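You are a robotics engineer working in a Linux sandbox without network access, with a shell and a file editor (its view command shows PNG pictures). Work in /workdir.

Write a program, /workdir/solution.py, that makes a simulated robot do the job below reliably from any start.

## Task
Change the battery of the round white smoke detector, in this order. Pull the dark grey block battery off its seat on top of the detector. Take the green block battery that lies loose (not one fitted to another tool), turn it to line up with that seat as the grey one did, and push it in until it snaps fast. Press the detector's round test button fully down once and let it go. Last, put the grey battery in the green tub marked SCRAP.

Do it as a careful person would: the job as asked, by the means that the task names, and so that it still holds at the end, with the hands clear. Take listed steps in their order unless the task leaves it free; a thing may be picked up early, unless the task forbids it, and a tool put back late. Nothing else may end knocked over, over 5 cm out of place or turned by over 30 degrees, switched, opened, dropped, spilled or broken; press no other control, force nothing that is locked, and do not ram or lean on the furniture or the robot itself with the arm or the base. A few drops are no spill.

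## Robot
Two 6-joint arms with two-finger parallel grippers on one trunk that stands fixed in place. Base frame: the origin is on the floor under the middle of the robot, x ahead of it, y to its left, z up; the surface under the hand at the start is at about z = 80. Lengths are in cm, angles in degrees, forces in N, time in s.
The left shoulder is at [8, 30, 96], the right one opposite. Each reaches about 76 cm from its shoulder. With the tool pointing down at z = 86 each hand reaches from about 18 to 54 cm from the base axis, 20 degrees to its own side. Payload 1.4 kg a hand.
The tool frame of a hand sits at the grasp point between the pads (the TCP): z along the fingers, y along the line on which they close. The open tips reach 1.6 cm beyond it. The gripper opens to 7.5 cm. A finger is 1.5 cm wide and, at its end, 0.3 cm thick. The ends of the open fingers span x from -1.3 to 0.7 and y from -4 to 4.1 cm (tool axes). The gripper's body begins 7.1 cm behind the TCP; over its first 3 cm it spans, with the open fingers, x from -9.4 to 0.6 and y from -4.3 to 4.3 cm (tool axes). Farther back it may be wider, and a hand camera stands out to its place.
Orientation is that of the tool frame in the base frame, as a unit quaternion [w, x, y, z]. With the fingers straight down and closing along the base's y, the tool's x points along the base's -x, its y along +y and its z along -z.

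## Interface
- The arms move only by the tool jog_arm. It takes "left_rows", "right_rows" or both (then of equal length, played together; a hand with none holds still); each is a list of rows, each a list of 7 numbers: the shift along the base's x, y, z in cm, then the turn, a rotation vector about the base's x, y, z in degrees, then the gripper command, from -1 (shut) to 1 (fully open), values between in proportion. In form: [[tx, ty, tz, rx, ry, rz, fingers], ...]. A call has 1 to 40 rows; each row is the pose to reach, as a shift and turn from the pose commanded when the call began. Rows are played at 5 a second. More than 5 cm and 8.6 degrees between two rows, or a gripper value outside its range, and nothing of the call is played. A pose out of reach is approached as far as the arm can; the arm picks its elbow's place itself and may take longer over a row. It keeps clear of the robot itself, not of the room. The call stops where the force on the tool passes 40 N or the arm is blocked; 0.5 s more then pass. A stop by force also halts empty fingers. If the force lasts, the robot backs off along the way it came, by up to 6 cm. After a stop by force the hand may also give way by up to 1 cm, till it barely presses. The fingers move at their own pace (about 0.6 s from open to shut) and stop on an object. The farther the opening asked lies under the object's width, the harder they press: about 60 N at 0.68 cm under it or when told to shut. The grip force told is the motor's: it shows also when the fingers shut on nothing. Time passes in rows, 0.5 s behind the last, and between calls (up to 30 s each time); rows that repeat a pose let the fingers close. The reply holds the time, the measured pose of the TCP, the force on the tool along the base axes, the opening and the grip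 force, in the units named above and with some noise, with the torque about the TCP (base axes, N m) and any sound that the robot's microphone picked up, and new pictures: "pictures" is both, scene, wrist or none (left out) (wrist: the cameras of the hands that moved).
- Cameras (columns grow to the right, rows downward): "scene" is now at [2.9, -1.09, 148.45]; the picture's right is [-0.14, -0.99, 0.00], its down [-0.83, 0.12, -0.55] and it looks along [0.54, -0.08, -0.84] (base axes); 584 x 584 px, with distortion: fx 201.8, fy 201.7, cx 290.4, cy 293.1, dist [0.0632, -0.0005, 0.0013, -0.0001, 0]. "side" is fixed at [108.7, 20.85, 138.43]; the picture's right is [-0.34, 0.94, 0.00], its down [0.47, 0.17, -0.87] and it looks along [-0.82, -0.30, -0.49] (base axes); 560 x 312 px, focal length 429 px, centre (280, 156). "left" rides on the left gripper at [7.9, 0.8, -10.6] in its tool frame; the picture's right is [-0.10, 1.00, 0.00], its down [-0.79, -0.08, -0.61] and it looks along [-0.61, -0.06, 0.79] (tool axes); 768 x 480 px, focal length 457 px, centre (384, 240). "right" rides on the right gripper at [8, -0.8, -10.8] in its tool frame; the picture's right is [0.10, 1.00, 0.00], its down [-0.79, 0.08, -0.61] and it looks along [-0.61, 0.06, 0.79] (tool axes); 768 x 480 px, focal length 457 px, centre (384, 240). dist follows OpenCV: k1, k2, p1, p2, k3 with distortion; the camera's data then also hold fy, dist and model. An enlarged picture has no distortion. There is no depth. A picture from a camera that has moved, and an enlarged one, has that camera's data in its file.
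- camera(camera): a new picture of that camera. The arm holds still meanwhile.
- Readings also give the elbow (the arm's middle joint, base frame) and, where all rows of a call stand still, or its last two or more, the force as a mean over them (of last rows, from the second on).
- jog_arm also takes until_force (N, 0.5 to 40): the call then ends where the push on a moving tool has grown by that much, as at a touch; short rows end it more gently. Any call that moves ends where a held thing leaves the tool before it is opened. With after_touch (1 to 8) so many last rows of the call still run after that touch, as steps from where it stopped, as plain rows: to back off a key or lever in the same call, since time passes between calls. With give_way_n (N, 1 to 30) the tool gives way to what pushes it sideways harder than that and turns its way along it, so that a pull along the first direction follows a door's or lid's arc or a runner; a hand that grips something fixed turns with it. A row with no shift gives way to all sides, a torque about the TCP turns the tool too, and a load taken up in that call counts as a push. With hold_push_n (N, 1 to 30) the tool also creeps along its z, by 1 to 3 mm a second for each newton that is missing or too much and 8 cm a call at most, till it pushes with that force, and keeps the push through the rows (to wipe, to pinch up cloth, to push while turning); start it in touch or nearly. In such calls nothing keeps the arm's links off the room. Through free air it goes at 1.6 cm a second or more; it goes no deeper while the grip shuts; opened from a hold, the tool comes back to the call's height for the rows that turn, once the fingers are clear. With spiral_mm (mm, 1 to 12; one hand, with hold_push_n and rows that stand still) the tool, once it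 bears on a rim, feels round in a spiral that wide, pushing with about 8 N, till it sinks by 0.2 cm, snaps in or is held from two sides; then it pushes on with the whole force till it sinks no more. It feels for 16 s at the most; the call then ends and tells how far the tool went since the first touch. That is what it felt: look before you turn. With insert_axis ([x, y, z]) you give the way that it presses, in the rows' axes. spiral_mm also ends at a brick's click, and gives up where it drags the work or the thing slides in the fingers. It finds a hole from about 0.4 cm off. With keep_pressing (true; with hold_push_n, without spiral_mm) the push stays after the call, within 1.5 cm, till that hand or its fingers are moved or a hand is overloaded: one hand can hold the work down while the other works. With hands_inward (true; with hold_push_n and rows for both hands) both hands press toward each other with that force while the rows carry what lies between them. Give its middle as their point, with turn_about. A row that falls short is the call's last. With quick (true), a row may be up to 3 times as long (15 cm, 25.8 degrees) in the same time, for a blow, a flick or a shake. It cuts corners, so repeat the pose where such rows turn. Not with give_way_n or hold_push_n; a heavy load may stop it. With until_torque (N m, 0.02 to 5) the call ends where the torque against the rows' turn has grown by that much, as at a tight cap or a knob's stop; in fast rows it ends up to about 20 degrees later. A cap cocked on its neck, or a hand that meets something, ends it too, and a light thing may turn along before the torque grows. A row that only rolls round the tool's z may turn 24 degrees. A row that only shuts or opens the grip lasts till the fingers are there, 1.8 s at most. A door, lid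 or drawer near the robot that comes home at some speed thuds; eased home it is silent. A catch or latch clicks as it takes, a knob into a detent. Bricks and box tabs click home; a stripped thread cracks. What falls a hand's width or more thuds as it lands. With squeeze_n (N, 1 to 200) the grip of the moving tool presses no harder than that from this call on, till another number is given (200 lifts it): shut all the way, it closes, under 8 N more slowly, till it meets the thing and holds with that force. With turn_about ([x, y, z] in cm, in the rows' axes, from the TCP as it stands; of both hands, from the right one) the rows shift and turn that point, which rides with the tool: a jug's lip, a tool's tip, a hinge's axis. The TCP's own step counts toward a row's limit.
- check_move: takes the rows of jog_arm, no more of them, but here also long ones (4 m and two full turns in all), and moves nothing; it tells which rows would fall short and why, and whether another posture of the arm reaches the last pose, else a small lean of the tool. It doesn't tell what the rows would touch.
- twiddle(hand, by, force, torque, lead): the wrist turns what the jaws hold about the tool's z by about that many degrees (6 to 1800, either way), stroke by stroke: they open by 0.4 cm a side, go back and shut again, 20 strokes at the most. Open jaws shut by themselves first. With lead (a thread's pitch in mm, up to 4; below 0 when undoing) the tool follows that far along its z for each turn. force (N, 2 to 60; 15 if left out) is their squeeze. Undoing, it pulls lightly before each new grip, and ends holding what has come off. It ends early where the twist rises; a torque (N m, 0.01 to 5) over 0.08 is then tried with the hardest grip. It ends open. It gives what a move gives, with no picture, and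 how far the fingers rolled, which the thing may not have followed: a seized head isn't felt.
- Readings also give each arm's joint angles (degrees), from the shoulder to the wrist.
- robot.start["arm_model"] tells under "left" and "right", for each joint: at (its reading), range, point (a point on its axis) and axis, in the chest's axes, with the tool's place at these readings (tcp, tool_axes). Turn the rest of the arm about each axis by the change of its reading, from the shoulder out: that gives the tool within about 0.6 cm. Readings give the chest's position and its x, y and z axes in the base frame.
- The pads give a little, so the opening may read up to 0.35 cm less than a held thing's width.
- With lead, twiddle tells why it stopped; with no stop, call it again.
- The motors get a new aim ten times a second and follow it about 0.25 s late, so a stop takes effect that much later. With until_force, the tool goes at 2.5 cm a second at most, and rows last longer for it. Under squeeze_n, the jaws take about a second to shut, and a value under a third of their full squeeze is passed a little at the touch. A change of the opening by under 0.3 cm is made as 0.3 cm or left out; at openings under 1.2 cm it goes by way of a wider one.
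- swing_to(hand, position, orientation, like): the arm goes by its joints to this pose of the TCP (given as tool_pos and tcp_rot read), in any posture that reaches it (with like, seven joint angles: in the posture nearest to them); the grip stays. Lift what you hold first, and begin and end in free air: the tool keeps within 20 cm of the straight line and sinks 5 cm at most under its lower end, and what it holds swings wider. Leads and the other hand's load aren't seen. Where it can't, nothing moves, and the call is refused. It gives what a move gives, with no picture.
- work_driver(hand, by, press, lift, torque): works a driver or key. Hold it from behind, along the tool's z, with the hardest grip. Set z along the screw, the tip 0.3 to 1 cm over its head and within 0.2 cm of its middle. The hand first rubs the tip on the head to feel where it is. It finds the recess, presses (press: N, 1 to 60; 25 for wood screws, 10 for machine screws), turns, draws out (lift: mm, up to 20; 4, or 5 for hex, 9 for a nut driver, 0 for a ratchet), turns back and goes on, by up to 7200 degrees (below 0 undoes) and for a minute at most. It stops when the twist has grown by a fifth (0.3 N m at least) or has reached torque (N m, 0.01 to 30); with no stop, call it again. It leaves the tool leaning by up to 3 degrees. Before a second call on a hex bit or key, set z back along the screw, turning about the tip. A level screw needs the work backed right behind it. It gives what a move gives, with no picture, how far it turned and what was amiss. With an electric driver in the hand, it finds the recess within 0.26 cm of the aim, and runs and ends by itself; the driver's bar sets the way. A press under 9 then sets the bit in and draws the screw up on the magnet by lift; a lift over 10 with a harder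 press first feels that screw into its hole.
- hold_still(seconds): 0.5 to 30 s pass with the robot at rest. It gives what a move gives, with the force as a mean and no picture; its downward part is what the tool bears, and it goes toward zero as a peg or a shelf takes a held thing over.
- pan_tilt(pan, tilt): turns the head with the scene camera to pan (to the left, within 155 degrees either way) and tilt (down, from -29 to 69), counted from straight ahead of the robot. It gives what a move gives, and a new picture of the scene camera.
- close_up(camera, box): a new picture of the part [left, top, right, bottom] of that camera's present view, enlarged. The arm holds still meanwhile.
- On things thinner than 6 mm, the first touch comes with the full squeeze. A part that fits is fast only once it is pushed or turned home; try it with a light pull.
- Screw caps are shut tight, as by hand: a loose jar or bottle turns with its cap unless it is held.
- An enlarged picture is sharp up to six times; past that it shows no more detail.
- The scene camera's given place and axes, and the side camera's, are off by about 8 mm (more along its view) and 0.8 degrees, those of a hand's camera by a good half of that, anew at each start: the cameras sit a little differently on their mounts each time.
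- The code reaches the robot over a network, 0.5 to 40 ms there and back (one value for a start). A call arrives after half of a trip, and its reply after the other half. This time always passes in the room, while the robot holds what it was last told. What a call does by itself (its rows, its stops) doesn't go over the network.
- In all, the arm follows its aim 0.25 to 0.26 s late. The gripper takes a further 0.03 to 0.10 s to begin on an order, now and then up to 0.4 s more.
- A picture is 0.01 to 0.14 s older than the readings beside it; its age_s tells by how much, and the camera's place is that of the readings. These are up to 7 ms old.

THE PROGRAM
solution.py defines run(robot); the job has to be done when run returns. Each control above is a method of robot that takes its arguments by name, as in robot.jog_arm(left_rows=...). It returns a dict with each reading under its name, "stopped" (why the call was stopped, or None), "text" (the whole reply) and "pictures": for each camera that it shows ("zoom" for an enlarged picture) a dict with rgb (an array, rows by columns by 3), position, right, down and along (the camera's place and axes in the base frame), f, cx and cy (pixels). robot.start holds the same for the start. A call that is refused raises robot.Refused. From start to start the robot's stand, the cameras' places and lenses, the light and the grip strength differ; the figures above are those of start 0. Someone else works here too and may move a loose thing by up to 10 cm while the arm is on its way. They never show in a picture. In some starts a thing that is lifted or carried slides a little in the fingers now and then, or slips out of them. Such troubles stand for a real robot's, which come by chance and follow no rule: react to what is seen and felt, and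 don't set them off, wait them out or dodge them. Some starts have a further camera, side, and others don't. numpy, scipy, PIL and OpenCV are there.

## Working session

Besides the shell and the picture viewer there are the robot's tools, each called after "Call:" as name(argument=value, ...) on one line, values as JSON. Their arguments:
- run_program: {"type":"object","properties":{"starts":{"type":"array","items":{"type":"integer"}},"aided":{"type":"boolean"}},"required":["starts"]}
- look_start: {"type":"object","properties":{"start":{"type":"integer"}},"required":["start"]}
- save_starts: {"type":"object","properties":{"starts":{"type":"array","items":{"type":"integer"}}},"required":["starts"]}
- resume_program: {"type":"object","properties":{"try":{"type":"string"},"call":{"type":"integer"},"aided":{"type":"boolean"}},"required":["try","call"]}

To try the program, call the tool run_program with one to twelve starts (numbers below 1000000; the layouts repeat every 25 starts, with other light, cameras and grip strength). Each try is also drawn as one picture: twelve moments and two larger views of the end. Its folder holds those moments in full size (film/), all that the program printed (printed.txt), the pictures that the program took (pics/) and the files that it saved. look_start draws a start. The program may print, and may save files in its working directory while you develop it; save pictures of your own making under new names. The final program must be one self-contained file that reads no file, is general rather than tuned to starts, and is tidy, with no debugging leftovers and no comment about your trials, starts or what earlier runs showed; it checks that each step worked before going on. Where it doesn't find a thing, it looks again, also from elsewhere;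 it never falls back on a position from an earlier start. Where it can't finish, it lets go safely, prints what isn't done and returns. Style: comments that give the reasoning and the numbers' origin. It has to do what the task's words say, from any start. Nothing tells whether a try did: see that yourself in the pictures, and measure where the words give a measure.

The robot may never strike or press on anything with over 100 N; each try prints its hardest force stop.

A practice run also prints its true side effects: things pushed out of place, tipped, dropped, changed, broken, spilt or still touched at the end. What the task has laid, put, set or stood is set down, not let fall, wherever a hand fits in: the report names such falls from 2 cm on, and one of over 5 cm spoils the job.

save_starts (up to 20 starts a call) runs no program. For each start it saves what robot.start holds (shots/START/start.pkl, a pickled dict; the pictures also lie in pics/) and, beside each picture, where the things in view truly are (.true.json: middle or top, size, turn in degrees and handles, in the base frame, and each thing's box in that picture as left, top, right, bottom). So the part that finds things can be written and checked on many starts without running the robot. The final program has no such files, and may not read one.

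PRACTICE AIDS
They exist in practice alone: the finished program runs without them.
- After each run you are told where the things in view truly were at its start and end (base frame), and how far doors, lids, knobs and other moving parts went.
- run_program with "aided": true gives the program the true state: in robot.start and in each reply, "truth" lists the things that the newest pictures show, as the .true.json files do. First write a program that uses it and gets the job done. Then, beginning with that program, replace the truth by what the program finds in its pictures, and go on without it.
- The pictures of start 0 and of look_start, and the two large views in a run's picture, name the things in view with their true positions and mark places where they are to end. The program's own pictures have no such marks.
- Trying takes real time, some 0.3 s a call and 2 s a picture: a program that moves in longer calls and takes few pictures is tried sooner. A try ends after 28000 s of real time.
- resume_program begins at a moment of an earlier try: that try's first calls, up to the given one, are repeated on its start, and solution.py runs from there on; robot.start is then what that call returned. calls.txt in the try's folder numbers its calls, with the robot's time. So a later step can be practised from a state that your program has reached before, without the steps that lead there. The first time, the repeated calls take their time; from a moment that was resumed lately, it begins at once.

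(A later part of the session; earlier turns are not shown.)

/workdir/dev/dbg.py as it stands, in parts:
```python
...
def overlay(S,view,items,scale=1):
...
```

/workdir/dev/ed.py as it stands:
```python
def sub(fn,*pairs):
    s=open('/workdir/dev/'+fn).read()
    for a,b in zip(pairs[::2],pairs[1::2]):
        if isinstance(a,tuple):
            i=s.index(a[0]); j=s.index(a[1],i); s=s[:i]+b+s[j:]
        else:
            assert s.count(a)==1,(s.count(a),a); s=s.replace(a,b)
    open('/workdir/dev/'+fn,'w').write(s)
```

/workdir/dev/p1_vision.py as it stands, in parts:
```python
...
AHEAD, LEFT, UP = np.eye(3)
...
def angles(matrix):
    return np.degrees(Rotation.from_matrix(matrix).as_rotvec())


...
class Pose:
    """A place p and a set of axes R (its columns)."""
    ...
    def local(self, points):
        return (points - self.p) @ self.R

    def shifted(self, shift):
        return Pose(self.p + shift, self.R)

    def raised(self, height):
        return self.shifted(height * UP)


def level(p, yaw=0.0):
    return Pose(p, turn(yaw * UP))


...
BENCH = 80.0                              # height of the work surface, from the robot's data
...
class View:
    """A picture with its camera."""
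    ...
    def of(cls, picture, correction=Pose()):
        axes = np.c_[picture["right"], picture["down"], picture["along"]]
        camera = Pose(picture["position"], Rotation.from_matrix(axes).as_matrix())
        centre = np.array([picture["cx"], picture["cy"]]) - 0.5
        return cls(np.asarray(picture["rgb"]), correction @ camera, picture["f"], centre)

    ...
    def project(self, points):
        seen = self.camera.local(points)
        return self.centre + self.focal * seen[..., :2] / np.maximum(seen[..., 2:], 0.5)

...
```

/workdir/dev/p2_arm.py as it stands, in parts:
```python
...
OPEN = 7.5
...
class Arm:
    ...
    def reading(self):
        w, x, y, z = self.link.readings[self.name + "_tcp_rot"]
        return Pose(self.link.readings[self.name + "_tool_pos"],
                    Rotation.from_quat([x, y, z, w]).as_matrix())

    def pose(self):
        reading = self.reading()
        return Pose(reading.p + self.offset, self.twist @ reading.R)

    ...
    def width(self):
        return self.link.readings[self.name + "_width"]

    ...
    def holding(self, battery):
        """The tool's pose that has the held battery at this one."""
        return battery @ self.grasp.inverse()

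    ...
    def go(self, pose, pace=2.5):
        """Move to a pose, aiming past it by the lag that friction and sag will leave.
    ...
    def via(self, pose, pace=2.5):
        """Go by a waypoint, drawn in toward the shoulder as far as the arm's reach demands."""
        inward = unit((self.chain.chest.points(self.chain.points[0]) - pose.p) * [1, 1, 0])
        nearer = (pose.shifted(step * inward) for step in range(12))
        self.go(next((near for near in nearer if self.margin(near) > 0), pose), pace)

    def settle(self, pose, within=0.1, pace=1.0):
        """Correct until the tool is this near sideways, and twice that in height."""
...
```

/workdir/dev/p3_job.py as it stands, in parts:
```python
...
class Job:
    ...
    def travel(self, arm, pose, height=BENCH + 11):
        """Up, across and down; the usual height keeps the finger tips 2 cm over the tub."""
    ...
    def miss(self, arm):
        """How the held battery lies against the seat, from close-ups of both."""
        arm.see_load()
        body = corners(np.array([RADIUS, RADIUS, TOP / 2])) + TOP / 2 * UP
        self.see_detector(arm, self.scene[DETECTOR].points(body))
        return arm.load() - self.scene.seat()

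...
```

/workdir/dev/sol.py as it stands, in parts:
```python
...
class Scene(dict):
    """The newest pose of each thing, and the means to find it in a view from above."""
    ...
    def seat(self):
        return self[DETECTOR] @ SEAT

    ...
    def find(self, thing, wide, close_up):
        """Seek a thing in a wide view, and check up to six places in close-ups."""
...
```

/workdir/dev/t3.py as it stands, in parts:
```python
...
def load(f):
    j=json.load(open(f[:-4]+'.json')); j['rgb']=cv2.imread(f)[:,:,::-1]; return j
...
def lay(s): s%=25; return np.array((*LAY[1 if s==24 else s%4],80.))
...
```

```bash
cd /workdir; cat dev/p3_job.py
```

```text
# -------------------------------------------------------------------------------------- grasps

# axis, sign: the battery's axis along which the fingers close; pitch: as in pitched().
Way = namedtuple("Way", "axis sign pitch")
HANDY = 22            # the pitch at which the arms reach farthest and the camera is well clear
PLAY = 1.4            # the fingers open this much wider than the battery: still clear of the button
# The hand's bulk beside its fingers: the underside of its body, and of its camera's case.
BULK = np.array([(x, y, -7.1) for x in range(-9, 2, 2) for y in (-4.3, 0, 4.3)]
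                + [(9.5, y, -9.0) for y in (-3, 0, 3)])


def pitched(pitch):
    """Fingers down, their tips swung ahead by this angle."""
    return turn(-pitch * LEFT) @ DOWN


def by_tip(tip, axes):
    return Pose(tip - TIP * axes[:, 2], axes)


def bearing(tool):
    """Which way a hand faces, whatever its pitch; 0 is ahead."""
    return np.degrees(np.arctan2(-tool.R[0, 1], tool.R[1, 1]))


def both_fingers(points, opening):
    return np.concatenate([finger_points(points, side, opening) for side in (-1, 1)])


def grasp_on(battery, way):
    """The tool's pose round a battery: the pads on its middle, the tips 4 mm off the ground."""
    across = way.sign * battery.R[:, way.axis]
    ahead = unit(np.cross(across, UP))
    lowest_corner = 0.6 * abs(np.sin(np.radians(way.pitch)))
    tip = (0.01 * way.pitch, 0, 0.4 + lowest_corner - extent(squared(battery, UP), UP))
    return (Pose(battery.p, np.c_[ahead, across, np.cross(ahead, across)])
            @ by_tip(np.array(tip), pitched(way.pitch)))


def ways_round(battery):
    """All grasps on a battery, handiest first: across its width, with the hand facing ahead."""
    ways = [Way(axis, sign, pitch) for axis in range(3) if abs(battery.R[2, axis]) < 0.6
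            for sign in (1, -1) for pitch in (HANDY, 30, 40, 10, 0, -15, -30)]
    return sorted(ways, key=lambda way: abs(bearing(grasp_on(battery, way)))
                  + 2 * abs(way.pitch - HANDY) + 30 * (way.axis == 0))


def roomiest(options, margin):
    """The first option that leaves the joints 5 degrees to spare, else the roomiest, else None."""
    chosen, most = None, -1
    for option in options:
        spare = margin(option)
        if spare >= 5:
            return option
        if spare > most:
            chosen, most = option, spare
    return chosen


def reachable(options, margin):
    chosen = roomiest(options, margin)
    if chosen is None:
        raise Setback("no posture of the arm reaches there")
    return chosen


# ----------------------------------------------------------------------------------------- job

PIN_FORCE = 16.0      # the battery holds with about 5 N, and has 2.6 times the pin's leverage
SNAP_FORCE = 20.0     # it snaps in at 12 to 15 N
BUTTON_FORCE = 10.0   # the button bottoms at under 5 N
SETBACKS = 14
ROUGH = (1, 1, 1, 2.5, 2.5, 4)           # how far a pose may be off at a hand's first look
NEAR = (0.3, 0.3, 0.3, 1.5, 1.5, 2)      # ... at a further look from nearly the same place
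TUMBLED = (1, 1, 1, 15, 15, 15)          # ... and where a battery may lean on something


class Job:
    def __init__(self, robot):
        self.link = Link(robot)
        self.arms = self.left, self.right = Arm(self.link, "left"), Arm(self.link, "right")
        self.head, self.scene = Head(self.link), Scene()
        self.front = None                      # the bench surely reaches this far toward the robot
        self.snapped = self.pressed = False

    # Looking

    def survey(self):
        """Find everything anew with the head's camera, and what it misses with those of the hands."""
        missing = [DETECTOR, SCRAP, OLD, NEW]
        for eye, side in ((self.head, 0), (self.right, -1), (self.left, 1)):
            for arm in self.arms:
                self.retire(arm)
            if side:
                self.travel(eye, Pose((38, 20 * side, BENCH + 20), pitched(5)))
            wide = eye.look(corners(np.array([16.0, 42.0, 1.0])) + (48, 0, BENCH))
            while missing and self.scene.find(missing[0], wide, eye.look):
                missing.pop(0)
            if not missing:
                break
        else:
            raise Setback(f"{missing[0].name} is not to be seen")
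        for arm in self.arms:
            arm.aligned = False
        if self.front is None:                 # things are not stood at the very edge of a bench
            self.front = self.scene[DETECTOR].p[0] - RADIUS - 2.5

    def see_detector(self, arm, around=None):
        """Find the detector; as it stands level, that also shows how the hand truly leans."""
        view, known = arm.look_past_load(around), self.scene[DETECTOR]
        for thing in (OLD, NEW):
            if thing is not arm.held and apart(self.scene[thing].p, known.p) < RADIUS:
                view.hide(self.scene[thing].points(corners(BATTERY + 0.2)))
        fit = locate(view, DETECTOR, known, ROUGH, 3.5)
        if fit.share < GOOD:
            raise Setback("the detector is not where it was")
        if arm.aligned:                        # from then on a change means that it was nudged
            known = level((*fit.pose.p[:2], BENCH), heading(fit.pose.R))
        arm.align(fit.pose, known)
        self.scene[DETECTOR] = known

    def see_battery(self, arm, thing, spread, radius):
        view, known = arm.look(), self.scene[thing]
        fit = locate(view, thing, known, spread, radius)
        if fit.share < SURE:
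            others = [locate(view, thing, known @ stance, TUMBLED, 3.5) for stance in STANCES]
            fit = max([fit._replace(share=fit.share + 0.08), *others], key=lambda fit: fit.share)
        if fit.share < GOOD + 0.1 or not has_colour(view, thing, fit.pose):
            raise Setback(f"{thing.name} is not where it was")
        # Glare on its top can cost a battery its far edge, and so a few degrees of tilt.
        lying = squared(fit.pose, UP)
        seen = lying if np.linalg.norm((lying - fit.pose)[3:]) < 6 else fit.pose
        self.scene[thing] = seen
        if np.linalg.norm((seen - known)[3:]) > 12:
            if thing is NEW:
                self.scene[NEW] = self.scene.oriented(view, seen)
            raise Surprise(f"{thing.name} lies at another angle")

    def see_tub(self, arm):
        view = arm.look_past_load()
        fit = locate(view, SCRAP, self.scene[SCRAP], (1.5, 1.5, 0.3, 0.3, 0.3, 3), 4)
        if fit.share < GOOD:
            raise Setback("the tub is not where it was")
        self.scene[SCRAP] = level(fit.pose.p, heading(fit.pose.R))
        return view

    # Moving with an empty hand

    def travel(self, arm, pose, height=BENCH + 11):
        """Up, across and down; the usual height keeps the finger tips 2 cm over the tub."""
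        now = arm.pose()
        if now.p[2] < height - 1.5:
            arm.via(now.raised(height - now.p[2]))
        arm.opening = OPEN if height > BENCH + 10 else arm.opening
        if pose.p[2] < height - 1.5:
            arm.via(pose.raised(height - pose.p[2]), 4)
        arm.go(pose, 3)

    def retire(self, arm):
        """Park a hand high and outside, where it hides nothing of the bench from the head."""
        side = 1 if arm is self.left else -1
        park = level((33, 40 * side, BENCH + 20), 10 * side) @ Pose(R=pitched(10))
        if np.linalg.norm(park.p - arm.pose().p) > 5:
            self.travel(arm, park)

    def first_look(self, arm):
        """See the detector from behind and above, where its slots, lamp and button all show."""
        spot = self.scene[DETECTOR].p + (-5, 2 if arm is self.left else -4, TOP + 6)
        yaws = (0, -15, -30) if arm is self.left else (10, 25, 40)
        poses = [level(spot, yaw) @ Pose(R=pitched(pitch)) for yaw in yaws for pitch in (25, 35)]
        self.travel(arm, reachable(poses, arm.margin))
        self.see_detector(arm)

    def call_up(self, arm):
        """Give one arm the bench to itself, with its readings checked."""
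        self.retire(self.right if arm is self.left else self.left)
        if not arm.aligned:
            self.first_look(arm)

    # Handling a battery

    def room(self, arm, thing, battery, tool, push=0.0, lift=5.0):
        """What a hand round a battery has to spare, in degrees of the joints; 2 mm count as 5."""
        opening = 2 * extent(battery, tool.R[:, 1]) + PLAY
        hand = tool.points(np.r_[both_fingers(np.r_[FINGER, FINGER_AT_RIM], opening), BULK])
        gap = min(self.scene.gap(hand, thing), hand[:, 2].min() - BENCH)
        return 25 * gap if gap < -0.1 else min(25 * gap, arm.margin(tool, push, lift))

    def way_to_take(self, arm, thing, battery, among=None):
        return roomiest(ways_round(battery)[:among],
                        lambda way: self.room(arm, thing, battery, grasp_on(battery, way)))

    def close_on(self, arm, thing, way):
        """Go down round a battery, with a last look on the way, and shut the fingers."""
        width = 2 * BATTERY[way.axis]
        arm.opening = width + PLAY
        arm.settle(grasp_on(self.scene[thing], way).raised(2.2), 0.2, 1.5)
        self.see_battery(arm, thing, NEAR, 1.5)
        arm.settle(grasp_on(self.scene[thing], way), 0.12)
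        grasp = squared(arm.pose().inverse() @ self.scene[thing], LEFT)
        arm.fingers(0.0)
        if not width - 0.45 < arm.width() < width + 0.2:       # the pads give up to 0.35 cm
            raise Setback(f"the fingers did not close properly on {thing.name}")
        arm.held, arm.grasp = thing, Pose(grasp.p * [1, 0, 1], grasp.R)    # the pads centre it

    def pick(self, arm, thing, way):
        self.call_up(arm)
        self.travel(arm, grasp_on(self.scene[thing], way).raised(4.5))
        self.see_battery(arm, thing, ROUGH, 3.5)
        self.close_on(arm, thing, way)

    def carry(self, arm, battery):
        """Bring the held battery over a pose: low, in case it slips, and not over the button."""
        now = arm.load()
        step = (battery - now) * [1, 1, 0, 1, 1, 1]
        length = np.linalg.norm(step[:3]) + 1e-9
        along = step[:3] / length
        beside = np.cross(UP, along) * np.sign(along[1])       # the side toward the robot
        to_button = self.scene[DETECTOR].points(BUTTON) - now.p
        path = [now, now + step]
        if 0 < to_button @ along < length and abs(to_button @ beside) < 3.7:
            shares = np.clip((to_button @ along + np.array([-2.5, 2.5])) / length, 0, 1)
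            shift = (to_button @ beside + 3.7) * beside
            path[1:1] = [(now + share * step).shifted(shift) for share in shares]
        swept = np.concatenate([(start + share * (end - start)).points(corners(BATTERY))
                                for start, end in zip(path, path[1:])
                                for share in np.linspace(0, 1, 16)])
        # 1.5 cm are kept free under it, as it may slide that far down in the fingers.
        lift = max(BENCH + 1.5 - swept[:, 2].min(), 0)
        while self.scene.gap(swept + lift * UP, arm.held) < 1.5:
            lift += 0.2
        for waypoint in path[0 if lift > 0.3 else 1:-1]:
            arm.via(arm.holding(waypoint.raised(lift)), 1.5)
        arm.go(arm.holding(path[-1].raised(lift)))

    def release(self, arm):
        """Open the fingers where they are, and lift them clear."""
        resting = arm.pose()
        self.scene[arm.held], arm.held = squared(arm.load(), UP), None
        arm.command(arm.reading().raised(-0.2))        # or the hand would drop as it lets go
        arm.fingers(min(arm.width() + PLAY, OPEN))
        arm.via(resting.raised(3), 1.0)

    def set_down(self, arm, battery):
        arm.touch_down(arm.holding(battery), doubt=1.5)
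        self.release(arm)

    def turnings(self, thing, battery, tool):
        """How a grasp may turn a battery before letting go of it, each with a cost in degrees.

        The green one should end as the seat lies. If it is not top up, the hand can also swing
        it by 70 degrees about the pads, from where it tips onto its next face.
        """
        flat = squared(battery, UP)
        pivot = flat.R @ battery.R.T @ tool.R[:, 1]
        for roll in (0, 70, -70) if thing is NEW and flat.R[2, 2] < 0.5 else (0,):
            for yaw in range(-150, 151, 15):
                turned = Pose(R=turn(yaw * UP) @ turn(roll * pivot) @ flat.R)
                cost = 0.1 * (abs(roll) + abs(yaw))
                if thing is NEW:
                    ahead, _, top = squared(turned, UP).R.T
                    cost += between(top, UP) + 1.2 * between(ahead, self.scene.seat().R[:, 0])
                if abs(bearing(tool) + yaw) < 120:             # the wrist turns no farther
                    yield cost, turned

    def free_place(self, arm, thing, grasp, turned):
        """Where this arm can lay a battery so turned, for the arm that needs it next; or None."""
        detector = self.scene[DETECTOR].p
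        # The grey one waits between detector and tub, the green one where the left arm is freest.
        taker, liked = (self.right, (-1, -10, 0)) if thing is OLD else (self.left, (-8, 14, 0))
        points = [np.array([self.front + x, detector[1] + y, BENCH])
                  for x in range(0, 10, 3) for y in range(-16, 21, 3)]
        for point in sorted(points, key=lambda point: apart(point, detector + liked)):
            place = turned.shifted(point + extent(turned, UP) * UP)
            rest = squared(place, UP)
            if (self.scene.gap(point, thing) > 4.4
                    and self.room(arm, thing, place, place @ grasp.inverse()) > 4
                    and self.way_to_take(taker, thing, rest, among=4)):
                return place
        return None

    def move_aside(self, thing):
        """Lay a battery on free bench; it is picked up first unless a hand holds it already."""
        holder = next((arm for arm in self.arms if arm.held), None)
        if holder:
            battery, grips = holder.load(), [(holder, None, holder.pose())]
        else:
            battery = self.scene[thing]
            grips = [(arm, way, grasp_on(battery, way))
                     for arm in self.arms for way in ways_round(battery)]
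            grips = [grip for grip in grips if self.room(grip[0], thing, battery, grip[2]) > 2]
        plans = [(cost + 0.5 * rank, arm, way, tool.inverse() @ battery, turned)
                 for rank, (arm, way, tool) in enumerate(grips)
                 for cost, turned in self.turnings(thing, battery, tool)]
        for _, arm, way, grasp, turned in sorted(plans, key=lambda plan: plan[0]):
            place = self.free_place(arm, thing, grasp, turned)
            if place:
                break
        else:
            raise Setback(f"there is no way to lay {thing.name} aside")
        if way:
            self.pick(arm, thing, way)
        self.carry(arm, place)
        self.set_down(arm, place)

    # Step 1: the old battery comes off

    def pin_detector(self):
        """Press the shut right fingers on the detector's top, clear of button and battery.

        They lean by 45 degrees to come in from the right, under and beside the left hand.
        """
        arm = self.right
        self.retire(self.left)
        self.first_look(arm)
        pins = [by_tip(np.array([-3.3, -0.5, TOP + 0.2]),
                       turn(45 * turn(azimuth * UP) @ -LEFT) @ turn(yaw * UP) @ DOWN)
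                for azimuth, yaw in ((72, -5), (60, -5), (85, 5), (50, -15))]
        pin = reachable(pins, lambda pin: arm.margin(self.scene[DETECTOR] @ pin, PIN_FORCE))
        arm.opening = 0.0
        arm.go((self.scene[DETECTOR] @ pin).raised(5))
        arm.go((self.scene[DETECTOR] @ pin).raised(2), 1.5)
        self.see_detector(arm)
        arm.touch_down(self.scene[DETECTOR] @ pin)
        anchor = arm.reading()
        arm.push(anchor, PIN_FORCE)
        return anchor

    def pull_off(self, thing):
        """Pull a battery off the seat; it ends in the left hand, 2 cm over it."""
        arm, scene = self.left, self.scene
        in_detector = scene[DETECTOR].inverse() @ scene[thing]
        way = reachable([Way(1, sign, pitch) for pitch in (25, 30, 35, 40, 15) for sign in (1, -1)],
                        lambda way: arm.margin(grasp_on(scene[thing], way), lift=3))
        pinned = self.pin_detector()
        self.first_look(arm)
        scene[thing] = scene[DETECTOR] @ in_detector
        self.close_on(arm, thing, way)
        anchor, start = arm.reading(), arm.pose()
        self.link.sounds.clear()
        for pull in range(4, 17, 2):           # by small steps, as the hand leaps when it gives
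            arm.push(anchor, -pull)
            if self.link.heard("pop") or arm.pose().p[2] > start.p[2] + 2:
                break
        else:
            raise Setback(f"{thing.name} does not come off")
        arm.go(start.raised(2.0))
        self.right.push(pinned, 0)
        self.right.via(self.right.pose().shifted((-1, -3, 4)))
        self.retire(self.right)

    def take_off_old(self):
        if self.scene.on_seat(OLD):
            self.pull_off(OLD)
        if self.left.held or apart(self.scene[OLD].p, self.scene[DETECTOR].p) < RADIUS + 2:
            self.move_aside(OLD)

    # Step 2: the new battery goes on

    def way_to_fit(self):
        """A grasp that takes the green battery as it lies and also pushes it home; or None."""
        arm, battery, seat = self.left, self.scene[NEW], self.scene.seat()
        if between(battery.R[:, 2], UP) > 10:
            return None
        return roomiest(
            [Way(1, sign, pitch) for pitch in (25, 30, 35, 20, 40) for sign in (1, -1)],
            lambda way: min(self.room(arm, NEW, battery, grasp_on(battery, way)),
                            arm.margin(grasp_on(seat, way), SNAP_FORCE, lift=2)))

    def take_new(self):
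        for _ in range(6):                     # after a tumble it may need two rolls and two turns
            way = self.way_to_fit()
            if way:
                return self.pick(self.left, NEW, way)
            self.move_aside(NEW)
            self.survey()
        raise Setback("the green battery cannot be turned to suit the seat")

    def miss(self, arm):
        """How the held battery lies against the seat, from close-ups of both."""
        arm.see_load()
        body = corners(np.array([RADIUS, RADIUS, TOP / 2])) + TOP / 2 * UP
        self.see_detector(arm, self.scene[DETECTOR].points(body))
        return arm.load() - self.scene.seat()

    def push_home(self, arm):
        """Line the held battery up just over the seat, which grips within 4 mm, and push.

        The camera judges least well along its view, so further tries shift along the seat.
        """
        self.miss(arm)
        pushes = 0
        for _ in range(9):
            aim = self.scene.seat() @ Pose(AHEAD * (0, 0, -0.2, 0.2)[pushes % 4])
            arm.settle(arm.holding(aim.raised(0.8)), 0.1, 0.5)
            if self.miss(arm)[2] < 0.1 and pushes:             # the detector has come up with it
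                return arm.touch_down(arm.holding(self.scene.seat()))
            aim = self.scene.seat() @ Pose(AHEAD * (0, 0, -0.2, 0.2)[pushes % 4])
            arm.settle(arm.holding(aim.raised(0.55)), 0.08, 0.5)
            arm.go(arm.holding(aim.raised(0.1)), 0.3)
            miss = self.miss(arm)
            if np.linalg.norm(miss[:2]) < 0.3 + 0.05 * pushes and np.linalg.norm(miss[3:]) < 2.5:
                anchor, pushes = arm.reading(), pushes + 1
                self.link.sounds.clear()
                arm.push(anchor, SNAP_FORCE + pushes - 1)
                arm.push(anchor, 1)
                if self.link.heard("snap"):
                    return None
        raise Setback("the green battery does not snap fast")

    def is_fitted(self):
        askew = np.linalg.norm((self.scene[NEW] - self.scene.seat())[3:])
        return self.snapped and self.scene.on_seat(NEW) and askew < 6

    def fit_new(self):
        arm = self.left
        if self.is_fitted():
            return
        self.take_off_old()
        if self.snapped and self.scene.on_seat(NEW):
            self.pull_off(NEW)
        else:
            self.take_new()
        self.snapped = False
        self.carry(arm, self.scene.seat())
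        self.push_home(arm)
        self.snapped = True
        self.release(arm)
        self.see_detector(arm)
        self.scene[NEW] = self.scene.seat()
        self.see_battery(arm, NEW, NEAR, 1.5)
        if not self.is_fitted():
            raise Setback("the green battery does not sit in line with the seat")

    # Step 3: the test button

    def press_button(self):
        """One stroke from well above: the button is light, so any correction near it is a press."""
        arm, scene = self.left, self.scene
        if self.pressed:
            return

        def on_button(axes):
            # The lower edge of the leaning tips goes on the button's middle.
            return Pose(scene[DETECTOR].points(BUTTON) - axes @ FINGER[3], axes)

        def is_down():
            self.see_detector(arm)
            tip = arm.pose().points(FINGER[3]) - scene[DETECTOR].points(BUTTON)
            return np.linalg.norm(tip[:2]) < 0.8 and tip[2] < -0.25    # it travels 4 mm

        self.call_up(arm)
        axes = reachable([turn(yaw * UP) @ pitched(pitch)
                          for yaw in (0, -20, 20, -40) for pitch in (25, 32, 40)],
                         lambda axes: arm.margin(on_button(axes), BUTTON_FORCE, lift=2))
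        self.travel(arm, on_button(axes).shifted((-3, 0, 3.5)), BENCH + 8)
        self.see_detector(arm)
        arm.opening = 0.0
        arm.via(on_button(axes).raised(2.5))
        self.link.sounds.clear()
        try:
            arm.settle(on_button(axes).raised(1.7), 0.2)
            arm.go(on_button(axes), 0.5)
            anchor = arm.reading()
            for force in (BUTTON_FORCE, 1.5 * BUTTON_FORCE):
                arm.push(anchor, force)
                self.pressed = self.link.heard("click") or is_down()
                if self.pressed:
                    break
            arm.push(anchor, 0)                # or the slanting aim would drag the detector along
            arm.via(on_button(axes).raised(4), 1.5)
        finally:
            self.pressed |= self.link.heard("click")           # whatever else, never a second time
        if not self.pressed:
            raise Setback("the button did not go down")

    # Step 4: the old battery goes in the tub

    def scrap_old(self):
        arm, scene = self.right, self.scene
        if scene.in_tub(scene[OLD].p):
            return
        if not self.way_to_take(arm, OLD, scene[OLD]):
            self.move_aside(OLD)
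        self.pick(arm, OLD, self.way_to_take(arm, OLD, scene[OLD]))
        # In the tub's axes, on the middle of its floor. A lower camera would meet the rim.
        poses = [Pose(R=turn(yaw * UP) @ pitched(HANDY) @ arm.grasp.R)
                 for yaw in (0, 20, -20, 45, -45, 90, -90)]
        lying = reachable([pose.raised(TUB_FLOOR - TUB[2] + extent(pose, UP)) for pose in poses],
                          lambda pose: arm.margin(arm.holding(scene[SCRAP] @ pose), lift=9))
        self.carry(arm, scene[SCRAP] @ lying.shifted(AHEAD))
        view = self.see_tub(arm)
        hand = arm.holding(lying).points(both_fingers(FINGER_AT_RIM, arm.width() + PLAY))
        place = scene[SCRAP] @ lying.shifted(scene.free_floor(view, lying, hand))
        over = arm.holding(place.raised(8.5))
        arm.via(over, 2)
        self.set_down(arm, place)
        arm.via(over.shifted((-2, 0, 1.5)))
        if not scene.find_in_tub(self.see_tub(arm)):
            raise Setback("the grey battery does not show in the tub")

    # The whole

    def let_go(self):
        """Take any push off, and put a held battery back where it came from."""
        for arm in self.arms:
            if np.linalg.norm(arm.aim.p - arm.reading().p) > 1.5:
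                arm.command(arm.reading())
        for arm in self.arms:
            if not arm.held:
                if arm.opening == 0 and arm.width() > 1:
                    arm.fingers(min(arm.width() + PLAY, OPEN))
            elif np.linalg.norm(self.scene[arm.held].p - arm.load().p) < 0.5:
                self.release(arm)
            else:
                self.carry(arm, self.scene[arm.held])
                self.set_down(arm, self.scene[arm.held])

    def work(self):
        steps = [("pull off the grey battery", self.take_off_old),
                 ("snap in the green battery", self.fit_new),
                 ("press the test button", self.press_button),
                 ("put the grey battery in the tub", self.scrap_old)]
        surveyed, setbacks = False, 0
        while steps and setbacks < SETBACKS:
            try:
                if not surveyed:
                    self.let_go()
                    self.survey()
                    surveyed = True
                steps[0][1]()
                print("done:", steps.pop(0)[0])
            except Setback as setback:
                print("setback:", setback)
                surveyed, setbacks = surveyed and isinstance(setback, Surprise), setbacks + 1
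        try:
            self.let_go()
            for arm in self.arms:
                self.retire(arm)
        except Setback as setback:
            print("setback:", setback)
        for name, _ in steps:
            print("NOT DONE:", name)


def run(robot):
    Job(robot).work()
```

```bash
cd /workdir/dev; cat > wrap.py <<'EOF'
"""dev wrapper: logs to log.txt, saves overlays"""
import sys, time, traceback, pickle, os; sys.path.insert(0,'/workdir/dev')
import numpy as np, cv2, sol as S, dbg
np.set_printoptions(precision=2,suppress=True,linewidth=220)
TM={}; LOG=None; N=[0]; J=[None]; T={}; CALLS=[0]; LINK=[None]; KEEP=[]
def log(*a): print(*a,file=LOG,flush=True)
def hook(cls,name,after=None,before=None):
    f=getattr(cls,name)
    def g(*a,**k):
        if before: before(*a,**k)
        r=f(*a,**k)
        if after: after(r,*a,**k)
        return r
    setattr(cls,name,g)
def clock(): return f"[{CALLS[0]} t{LINK[0].readings['clock'] if LINK[0] else 0:.0f}]"
def on_call(r,self,control,**k):
    LINK[0]=self
    CALLS[0]+=1; TM[control]=TM.get(control,0)+time.time()-TM['t']; TM['n'+control]=TM.get('n'+control,0)+1
    for t in r.get('truth',[]) or []: T[t['name']]=t
    for l in r.get('text','').split('\n'):
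        if l.startswith('heard'): log(clock(),l)
    if r.get('stopped'): log(clock(),'STOPPED',r['stopped'])
def tr(n):
    t=T.get(n); return f"{t['centre']} y{t['yaw']} t{t['tilt']}" if t else ''
NAMES={'the smoke detector':'smoke detector','the grey battery':'grey block battery','the green battery':'green block battery','the scrap tub':'green offcut tub'}
def save(view,thing,pose):
    N[0]+=1; cv2.imwrite(f'o{N[0]:03d}.jpg',dbg.overlay(S,view,[(thing,pose)])); return f'o{N[0]:03d}'
def ps(p): return f"{p.p} {S.angles(p.R).round(1)}"
def on_locate(r,view,thing,guess,spread,radius): log(clock(),'  locate',thing.name[4:],f'{r.share:.2f}/{r.shown:.2f}',ps(r.pose),'d',(r.pose-guess).round(1),'| true',tr(NAMES[thing.name]),save(view,thing,r.pose))
def on_above(r,self,view,thing,point): log(clock(),'  above',thing.name[4:],f'{r.share:.2f}/{r.shown:.2f}',ps(r.pose),'| true',tr(NAMES[thing.name]),save(view,thing,r.pose))
def on_arm(tag):
    def f(r,arm,*a,**k):
        tgt=a[0] if a and isinstance(a[0],S.Pose) else None
        e='' if tgt is None else ((arm.reading()-tgt) if tag=='push' else (arm.pose()-tgt))
        log(clock(),'  ',tag,arm.name[0],[x for x in a if np.isscalar(x)],arm.pose().p,'err',e,'F',arm.link.readings[arm.name+'_contact_force'],'w',arm.width())
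    return f
def on_miss(r,job,arm):
    g,d=T.get('green block battery'),T.get('smoke detector'); t=''
    if g and d:
        D=S.level(d['centre'],d['yaw']); tm=D.local(np.array(g['centre']))-[0,2,3.95-(d['centre'][2]-80)]
        t=f"true {D.R@tm} yaw {g['yaw']-d['yaw']:.1f} tilt {g['tilt']}"
    log(clock(),'  MISS',r,t)
def show(x):
    if isinstance(x,S.Pose): return ps(x)
    if isinstance(x,S.Way): return tuple(x)
    return getattr(x,'name',None) or x
STEPS=('survey','pin_detector','pull_off','move_aside','take_new','push_home','fit_new','press_button','scrap_old','pick','close_on','carry','release','let_go')
def install():
    hook(S.Link,'call',on_call,lambda *a,**k: TM.__setitem__('t',time.time())); hook(S,'locate',on_locate); hook(S.Scene,'fit_near',on_above)
    for n in ('settle','touch_down','push','fingers'): hook(S.Arm,n,on_arm(n))
    hook(S.Arm,'take_in',lambda r,a,p: a.width()>7.4 and log(clock(),'  mount',a.name,f'{a.mount.share:.2f}',ps(a.mount.pose)))
    hook(S.Arm,'align',lambda r,a,*x: log(clock(),'    align',a.name,a.offset,S.angles(a.twist).round(1)))
    hook(S.Scene,'oriented',lambda r,s,v,b: log(clock(),'    oriented',ps(r)))
    hook(S.Scene,'find_in_tub',lambda r,s,v: log(clock(),'    find_in_tub',r,s[S.OLD].p if r else '',tr('grey block battery')))
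    hook(S.Scene,'free_floor',lambda r,*a: log(clock(),'    free_floor',r))
    hook(S.Job,'miss',on_miss)
    hook(S.Job,'__init__',before=lambda j,r: J.__setitem__(0,j))
    for n in STEPS: hook(S.Job,n,before=lambda j,*a,n=n,**k: log(clock(),n,[show(x) for x in a]))
    S.print=lambda *a: (print(*a),log(clock(),'>>',*a))
def run(robot,main=None):
    global LOG
    LOG=open('log.txt','w'); install(); t=time.time()
    try: (main or S.run)(robot)
    except Exception:
        log(traceback.format_exc()); raise
    finally: log(clock(),'END real',round(time.time()-t),{k:round(v) for k,v in TM.items() if k!='t'})
EOF
cat t3.py; cat dbg.py; cat build.sh; ls ../runs | tail -30; ls ../runs/022_start4 ../runs/022_start4/pics; nproc
```

```text
import sys,glob,json,re; sys.path.insert(0,'/workdir/dev')
import numpy as np, cv2, sol as S
np.set_printoptions(precision=2,suppress=True,linewidth=200)
def load(f):
    j=json.load(open(f[:-4]+'.json')); j['rgb']=cv2.imread(f)[:,:,::-1]; return j
LAY=[(50,10),(50,0),(45,5),(50,5)]
def lay(s): s%=25; return np.array((*LAY[1 if s==24 else s%4],80.))
if __name__=='__main__':
  for d in sorted(glob.glob('/workdir/runs/02[012]_*')):
    s=int(d.split('start')[1]); det=lay(s); z=sorted(glob.glob(d+'/pics/*zoom.png'))
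    out=[]
    for f,thing,p in ((z[1],S.DETECTOR,det),(z[2],S.SCRAP,det+(2,-28,3.5))):
        v=S.View.of(load(f)); u=S.unit(p-v.camera.p)
        if s==4 and thing is S.SCRAP: continue
        fits=[S.refine(v,thing,g,(5,5,5,1,1,2)) for g in S.search(v,thing,[S.Pose(p+k*u) for k in np.arange(-6,6.1,1)],4)[:5]]
        b=S.best(fits); out.append(f"{b.share:.2f} range err {(b.pose.p-p)@u:5.2f} of {np.linalg.norm(p-v.camera.p):.0f} d {b.pose.p-p} {S.angles(b.pose.R).round(1)}")
    print(s,*out,sep='  | ')
import cv2, numpy as np, json
def overlay(S,view,items,scale=1):
    im=cv2.resize(view.rgb[:,:,::-1].astype(np.uint8),None,fx=scale,fy=scale,interpolation=cv2.INTER_CUBIC)
    m=cv2.resize(view.free,im.shape[1::-1])==0; im[m]=(im[m]*0.6+[60,0,0]).astype(np.uint8)
    for thing,pose in items:
        P,uv,n,dark=view.outline(thing,pose); ok=view.shows(uv)
        if not ok.any(): continue
        d,g=S.nearest_edges(view,thing.channel,uv[ok],n[ok],dark[ok],3)
        for u,h in zip(uv[ok],(abs(d)<1.5)&(g>S.FAINT)): cv2.circle(im,tuple(int(x) for x in np.round((u+0.5)*scale-0.5)),1,(0,255,0) if h else (0,0,255),-1)
    return im
cd /workdir/dev; cat p1_vision.py p1b_scene.py p2_arm.py p3_job.py > sol.py; python3 -m py_compile sol.py; awk "length>100{print FILENAME\":\"FNR}" p1_vision.py p1b_scene.py p2_arm.py p3_job.py
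009_start0
010_start0
011_start0
012_start0
013_start0
014_start0
015_start0
016_start0
016_start13
016_start6
017_start1
017_start23
017_start6
018_start1
018_start6
019_start1
020_start1
021_start0
021_start2
021_start3
021_start5
022_start0
022_start10
022_start11
022_start12
022_start3
022_start4
022_start7
022_start8
022_start9
../runs/022_start4:
calls.txt
film
film.png
log.txt
o001.jpg
o002.jpg
o003.jpg
o004.jpg
o005.jpg
o006.jpg
o007.jpg
o008.jpg
o009.jpg
o010.jpg
o011.jpg
o012.jpg
o013.jpg
o014.jpg
o015.jpg
o016.jpg
o017.jpg
o018.jpg
o019.jpg
o020.jpg
o021.jpg
o022.jpg
o023.jpg
o024.jpg
o025.jpg
o026.jpg
o027.jpg
o028.jpg
o029.jpg
o030.jpg
o031.jpg
o032.jpg
o033.jpg
o034.jpg
o035.jpg
o036.jpg
o037.jpg
o038.jpg
o039.jpg
o040.jpg
o041.jpg
o042.jpg
o043.jpg
o044.jpg
o045.jpg
o046.jpg
o047.jpg
o048.jpg
o049.jpg
o050.jpg
o051.jpg
o052.jpg
o053.jpg
o054.jpg
pics
printed.txt
solution.py

../runs/022_start4/pics:
000_left.json
000_left.png
000_right.json
000_right.png
000_scene.json
000_scene.png
000_side.json
000_side.png
008_scene.json
008_scene.png
009_zoom.json
009_zoom.png
010_zoom.json
010_zoom.png
011_zoom.json
011_zoom.png
012_zoom.json
012_zoom.png
013_zoom.json
013_zoom.png
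014_zoom.json
014_zoom.png
015_zoom.json
015_zoom.png
019_scene.json
019_scene.png
020_zoom.json
020_zoom.png
021_zoom.json
021_zoom.png
022_zoom.json
022_zoom.png
023_zoom.json
023_zoom.png
024_zoom.json
024_zoom.png
025_zoom.json
025_zoom.png
026_zoom.json
026_zoom.png
030_scene.json
030_scene.png
031_zoom.json
031_zoom.png
032_zoom.json
032_zoom.png
033_zoom.json
033_zoom.png
034_zoom.json
034_zoom.png
035_zoom.json
035_zoom.png
036_zoom.json
036_zoom.png
037_zoom.json
037_zoom.png
043_scene.json
043_scene.png
044_zoom.json
044_zoom.png
045_zoom.json
045_zoom.png
046_zoom.json
046_zoom.png
047_zoom.json
047_zoom.png
048_zoom.json
048_zoom.png
049_zoom.json
049_zoom.png
050_zoom.json
050_zoom.png
054_scene.json
054_scene.png
055_zoom.json
055_zoom.png
056_zoom.json
056_zoom.png
057_zoom.json
057_zoom.png
058_zoom.json
058_zoom.png
059_zoom.json
059_zoom.png
060_zoom.json
060_zoom.png
061_zoom.json
061_zoom.png
065_scene.json
065_scene.png
066_zoom.json
066_zoom.png
067_zoom.json
067_zoom.png
068_zoom.json
068_zoom.png
069_zoom.json
069_zoom.png
070_zoom.json
070_zoom.png
071_zoom.json
071_zoom.png
072_zoom.json
072_zoom.png
078_scene.json
078_scene.png
079_zoom.json
079_zoom.png
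080_zoom.json
080_zoom.png
081_zoom.json
081_zoom.png
082_zoom.json
082_zoom.png
083_zoom.json
083_zoom.png
084_zoom.json
084_zoom.png
085_zoom.json
085_zoom.png
089_scene.json
089_scene.png
090_zoom.json
090_zoom.png
091_zoom.json
091_zoom.png
092_zoom.json
092_zoom.png
093_zoom.json
093_zoom.png
094_zoom.json
094_zoom.png
095_zoom.json
095_zoom.png
096_zoom.json
096_zoom.png
100_scene.json
100_scene.png
101_zoom.json
101_zoom.png
102_zoom.json
102_zoom.png
103_zoom.json
103_zoom.png
104_zoom.json
104_zoom.png
105_zoom.json
105_zoom.png
106_zoom.json
106_zoom.png
107_zoom.json
107_zoom.png
2
```

```bash
cd /workdir/dev; sh build.sh; cat > t6.py <<'EOF'
# offline: head finds on the wide zoom + close-ups of earlier runs
from t3 import *
import time
for d in sorted(glob.glob('/workdir/runs/02[012]_*')):
    s=int(d.split('start')[1]); det=lay(s); z=sorted(glob.glob(d+'/pics/*zoom.png'))
    wide=S.View.of(load(z[0])); sc=S.Scene()
    true={S.DETECTOR:det,S.SCRAP:det+(2,-28,3.5),S.OLD:det+(0,2,3.95),S.NEW:det+(0,13,.85)}
    views=[S.View.of(load(f)) for f in z[1:6]]
    for thing in (S.DETECTOR,S.SCRAP,S.OLD,S.NEW):
        used=[]
        def close(around):
            c=around.mean(0)
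            v=min(views+[wide],key=lambda v:np.linalg.norm(v.project(c)-v.centre*0-v.size/2)/v.focal+(0.1 if v is wide else 0))
            used.append(('w' if v is wide else views.index(v),c[:2].round()))
            return v
        t=time.time(); ok=sc.find(thing,wide,close)
        print(s,thing.name,ok,(sc[thing].p-true[thing],S.angles(sc[thing].R).round(1)) if ok else '',[u[0] for u in used],f'{time.time()-t:.1f}s')
        if not ok: break
EOF
time python3 t6.py
```

```text
p3_job.py:91
1 the smoke detector True (array([-0.62, -1.15,  0.  ]), array([ 0. ,  0. , -0.3])) [0] 1.8s
1 the scrap tub True (array([-0.73, -0.8 ,  0.  ]), array([ 0. ,  0. , -0.4])) [1] 1.2s
1 the grey battery True (array([-0.57, -1.14, -0.1 ]), array([ 0. ,  0. , -0.5])) [2] 0.2s
1 the green battery True (array([-0.61, -1.33,  0.  ]), array([-0. ,  0. , -0.5])) [3] 2.2s
0 the smoke detector True (array([-1.63, -0.28,  0.  ]), array([ 0. ,  0. , -0.1])) [0] 1.4s
0 the scrap tub True (array([-1.52, -0.38,  0.  ]), array([0. , 0. , 0.1])) [1] 1.0s
0 the grey battery True (array([-1.52, -0.24, -0.1 ]), array([-0. ,  0. , -0.2])) [2] 0.2s
0 the green battery True (array([-1.69, -0.28,  0.  ]), array([ 0. ,  0. , -0.2])) [3] 2.1s
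2 the smoke detector True (array([-1.53,  0.46,  0.  ]), array([ 0. ,  0. , -0.9])) [0] 1.4s
2 the scrap tub True (array([-2.09,  0.46,  0.  ]), array([ 0. ,  0. , -0.7])) [1] 1.0s
2 the grey battery True (array([-1.44,  0.44, -0.1 ]), array([-0. ,  0. , -1.1])) [0] 0.2s
2 the green battery True (array([-1.32,  0.51,  0.  ]), array([ 0. ,  0. , -0.7])) [0] 2.0s
3 the smoke detector True (array([0.34, 0.37, 0.  ]), array([ 0. ,  0. , -0.6])) [0] 1.4s
3 the scrap tub True (array([-0.09,  0.42,  0.  ]), array([ 0. ,  0. , -0.5])) [1] 1.0s
3 the grey battery True (array([ 0.42,  0.34, -0.1 ]), array([-0. ,  0. , -0.6])) [2] 0.2s
3 the green battery True (array([0.5, 0.4, 0. ]), array([ 0. ,  0. , -0.4])) [3] 2.0s
5 the smoke detector True (array([-1.4 ,  0.68,  0.  ]), array([-0. ,  0. , -0.6])) [0] 1.4s
5 the scrap tub True (array([-2.06,  1.29,  0.  ]), array([-0. ,  0. , -0.7])) [1] 1.1s
5 the grey battery True (array([-1.32,  0.6 , -0.1 ]), array([ 0. , -0. , -0.7])) [2] 0.2s
5 the green battery True (array([-1.17,  0.47,  0.  ]), array([ 0. , -0. , -0.5])) [3, 1, 1, 1] 2.9s
0 the smoke detector True (array([-1.63, -0.28,  0.  ]), array([ 0. ,  0. , -0.1])) [0] 1.6s
0 the scrap tub True (array([-1.5 , -0.38,  0.  ]), array([0. , 0. , 0.1])) [1] 1.0s
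0 the grey battery True (array([-1.52, -0.23, -0.1 ]), array([-0. ,  0. , -0.2])) [2] 0.2s
0 the green battery True (array([-1.69, -0.28,  0.  ]), array([ 0. ,  0. , -0.2])) [3] 2.1s
10 the smoke detector True (array([0.43, 0.59, 0.  ]), array([0. , 0. , 0.3])) [0] 1.6s
10 the scrap tub True (array([0.53, 0.13, 0.  ]), array([0. , 0. , 0.4])) [2] 1.1s
10 the grey battery True (array([ 0.5 ,  0.63, -0.1 ]), array([0. , 0. , 0.1])) [3] 0.2s
10 the green battery True (array([0.37, 0.85, 0.  ]), array([0. , 0. , 0.4])) [4] 2.6s
11 the smoke detector True (array([-1.21, -0.58,  0.  ]), array([ 0. ,  0. , -0.2])) [0] 1.8s
11 the scrap tub True (array([-1.3 , -0.45,  0.  ]), array([ 0. ,  0. , -0.1])) [1] 1.1s
11 the grey battery True (array([-1.11, -0.58, -0.1 ]), array([ 0. , -0. , -0.5])) [2] 0.3s
11 the green battery True (array([-1.2 , -0.64,  0.  ]), array([ 0. , -0. , -0.2])) [3] 2.7s
12 the smoke detector True (array([-1.79, -0.38,  0.  ]), array([0. , 0. , 0.2])) [0] 1.8s
12 the scrap tub True (array([-1.68, -0.27,  0.  ]), array([0. , 0. , 0.3])) [1] 1.3s
12 the grey battery True (array([-1.68, -0.36, -0.1 ]), array([ 0.,  0., -0.])) [2] 0.2s
12 the green battery True (array([-1.87, -0.43,  0.  ]), array([ 0. , -0. ,  0.1])) [3] 2.7s
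3 the smoke detector True (array([0.34, 0.37, 0.  ]), array([ 0. ,  0. , -0.6])) [0] 1.7s
3 the scrap tub True (array([-0.09,  0.42,  0.  ]), array([ 0. ,  0. , -0.5])) [1] 1.0s
3 the grey battery True (array([ 0.42,  0.34, -0.1 ]), array([-0. ,  0. , -0.6])) [2] 0.2s
3 the green battery True (array([0.5, 0.4, 0. ]), array([ 0. ,  0. , -0.4])) [3] 2.4s
4 the smoke detector True (array([-1.1 , -0.07,  0.  ]), array([ 0.,  0., -0.])) [0] 2.0s
4 the scrap tub True (array([-1.26,  0.97,  0.  ]), array([0. , 0. , 0.1])) [1] 1.6s
4 the grey battery True (array([-1.1 , -0.15, -0.1 ]), array([ 0. ,  0. , -0.1])) [0] 0.2s
4 the green battery True (array([-1.14, -0.55,  0.  ]), array([ 0. , -0. ,  0.2])) [0] 3.2s
7 the smoke detector True (array([-0.18,  0.65,  0.  ]), array([ 0. , -0. ,  0.7])) [0] 1.6s
7 the scrap tub True (array([0.11, 1.18, 0.  ]), array([-0. ,  0. ,  0.7])) [1] 1.0s
7 the grey battery True (array([-0.21,  0.61, -0.1 ]), array([ 0. , -0. ,  0.7])) [2] 0.2s
7 the green battery True (array([-0.39,  0.41,  0.  ]), array([-0. ,  0. ,  1.1])) [3] 2.5s
8 the smoke detector True (array([ 0.34, -1.36,  0.  ]), array([ 0. ,  0. , -0.8])) [0] 1.5s
8 the scrap tub True (array([-0.13, -1.2 ,  0.  ]), array([ 0. ,  0. , -0.8])) [1] 1.2s
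8 the grey battery True (array([ 0.41, -1.36, -0.1 ]), array([-0. ,  0. , -0.9])) [2] 0.2s
8 the green battery True (array([ 0.52, -1.44,  0.  ]), array([ 0. ,  0. , -0.6])) [3] 2.4s
9 the smoke detector True (array([-0.85, -2.08,  0.  ]), array([ 0. ,  0. , -0.5])) [0] 1.5s
9 the scrap tub True (array([-0.77, -1.83,  0.  ]), array([ 0. ,  0. , -0.4])) [1] 1.2s
9 the grey battery True (array([-0.82, -2.01, -0.1 ]), array([ 0. ,  0. , -0.9])) [2] 0.6s
9 the green battery True (array([-0.93, -2.28,  0.  ]), array([-0. ,  0. , -0.6])) [3] 2.5s
real	1m18.684s
user	1m8.567s
sys	0m0.422s
```

```bash
cd /workdir/dev; python3 - <<'EOF'
from ed import sub
sub('p3_job.py',
'''        """Find everything anew with the head's camera, and what it misses with those of the hands."""''',
'''        """Find everything anew with the head's camera, and what that misses with the hands'."""''',
'''    def travel(self, arm, pose, height=BENCH + 11):
        """Up, across and down; the usual height keeps the finger tips 2 cm over the tub."""
        now = arm.pose()
        if now.p[2] < height - 1.5:
            arm.via(now.raised(height - now.p[2]))
        arm.opening = OPEN if height > BENCH + 10 else arm.opening
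''','''    def travel(self, arm, pose):
        """Up, across with open fingers, and down; their tips pass 2 cm over the tub's rim."""
        now, height = arm.pose(), BENCH + 11
        if now.p[2] < height - 1.5:
            arm.via(now.raised(height - now.p[2]))
        arm.opening = OPEN
''',
'''.shifted((-3, 0, 3.5)), BENCH + 8)''','''.shifted((-3, 0, 4.5)))''',
'''        self.miss(arm)
        pushes = 0
        for _ in range(9):
            aim = self.scene.seat() @ Pose(AHEAD * (0, 0, -0.2, 0.2)[pushes % 4])
            arm.settle(arm.holding(aim.raised(0.8)), 0.1, 0.5)
''','''        def over_seat(height):
            return arm.holding(self.scene.seat() @ Pose(((0, 0, -0.2, 0.2)[pushes % 4], 0, height)))

        self.miss(arm)
        pushes = 0
        for _ in range(9):
            arm.settle(over_seat(0.8), 0.1, 0.5)
''',
'''            aim = self.scene.seat() @ Pose(AHEAD * (0, 0, -0.2, 0.2)[pushes % 4])
            arm.settle(arm.holding(aim.raised(0.55)), 0.08, 0.5)
            arm.go(arm.holding(aim.raised(0.1)), 0.3)
''','''            arm.settle(over_seat(0.55), 0.08, 0.5)
            arm.go(over_seat(0.1), 0.3)
''')
EOF
sh build.sh; cat ../solution.py
```

```text
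import sys; sys.path.insert(0,'/workdir/dev')
from wrap import run, S
S.SETBACKS=3
```

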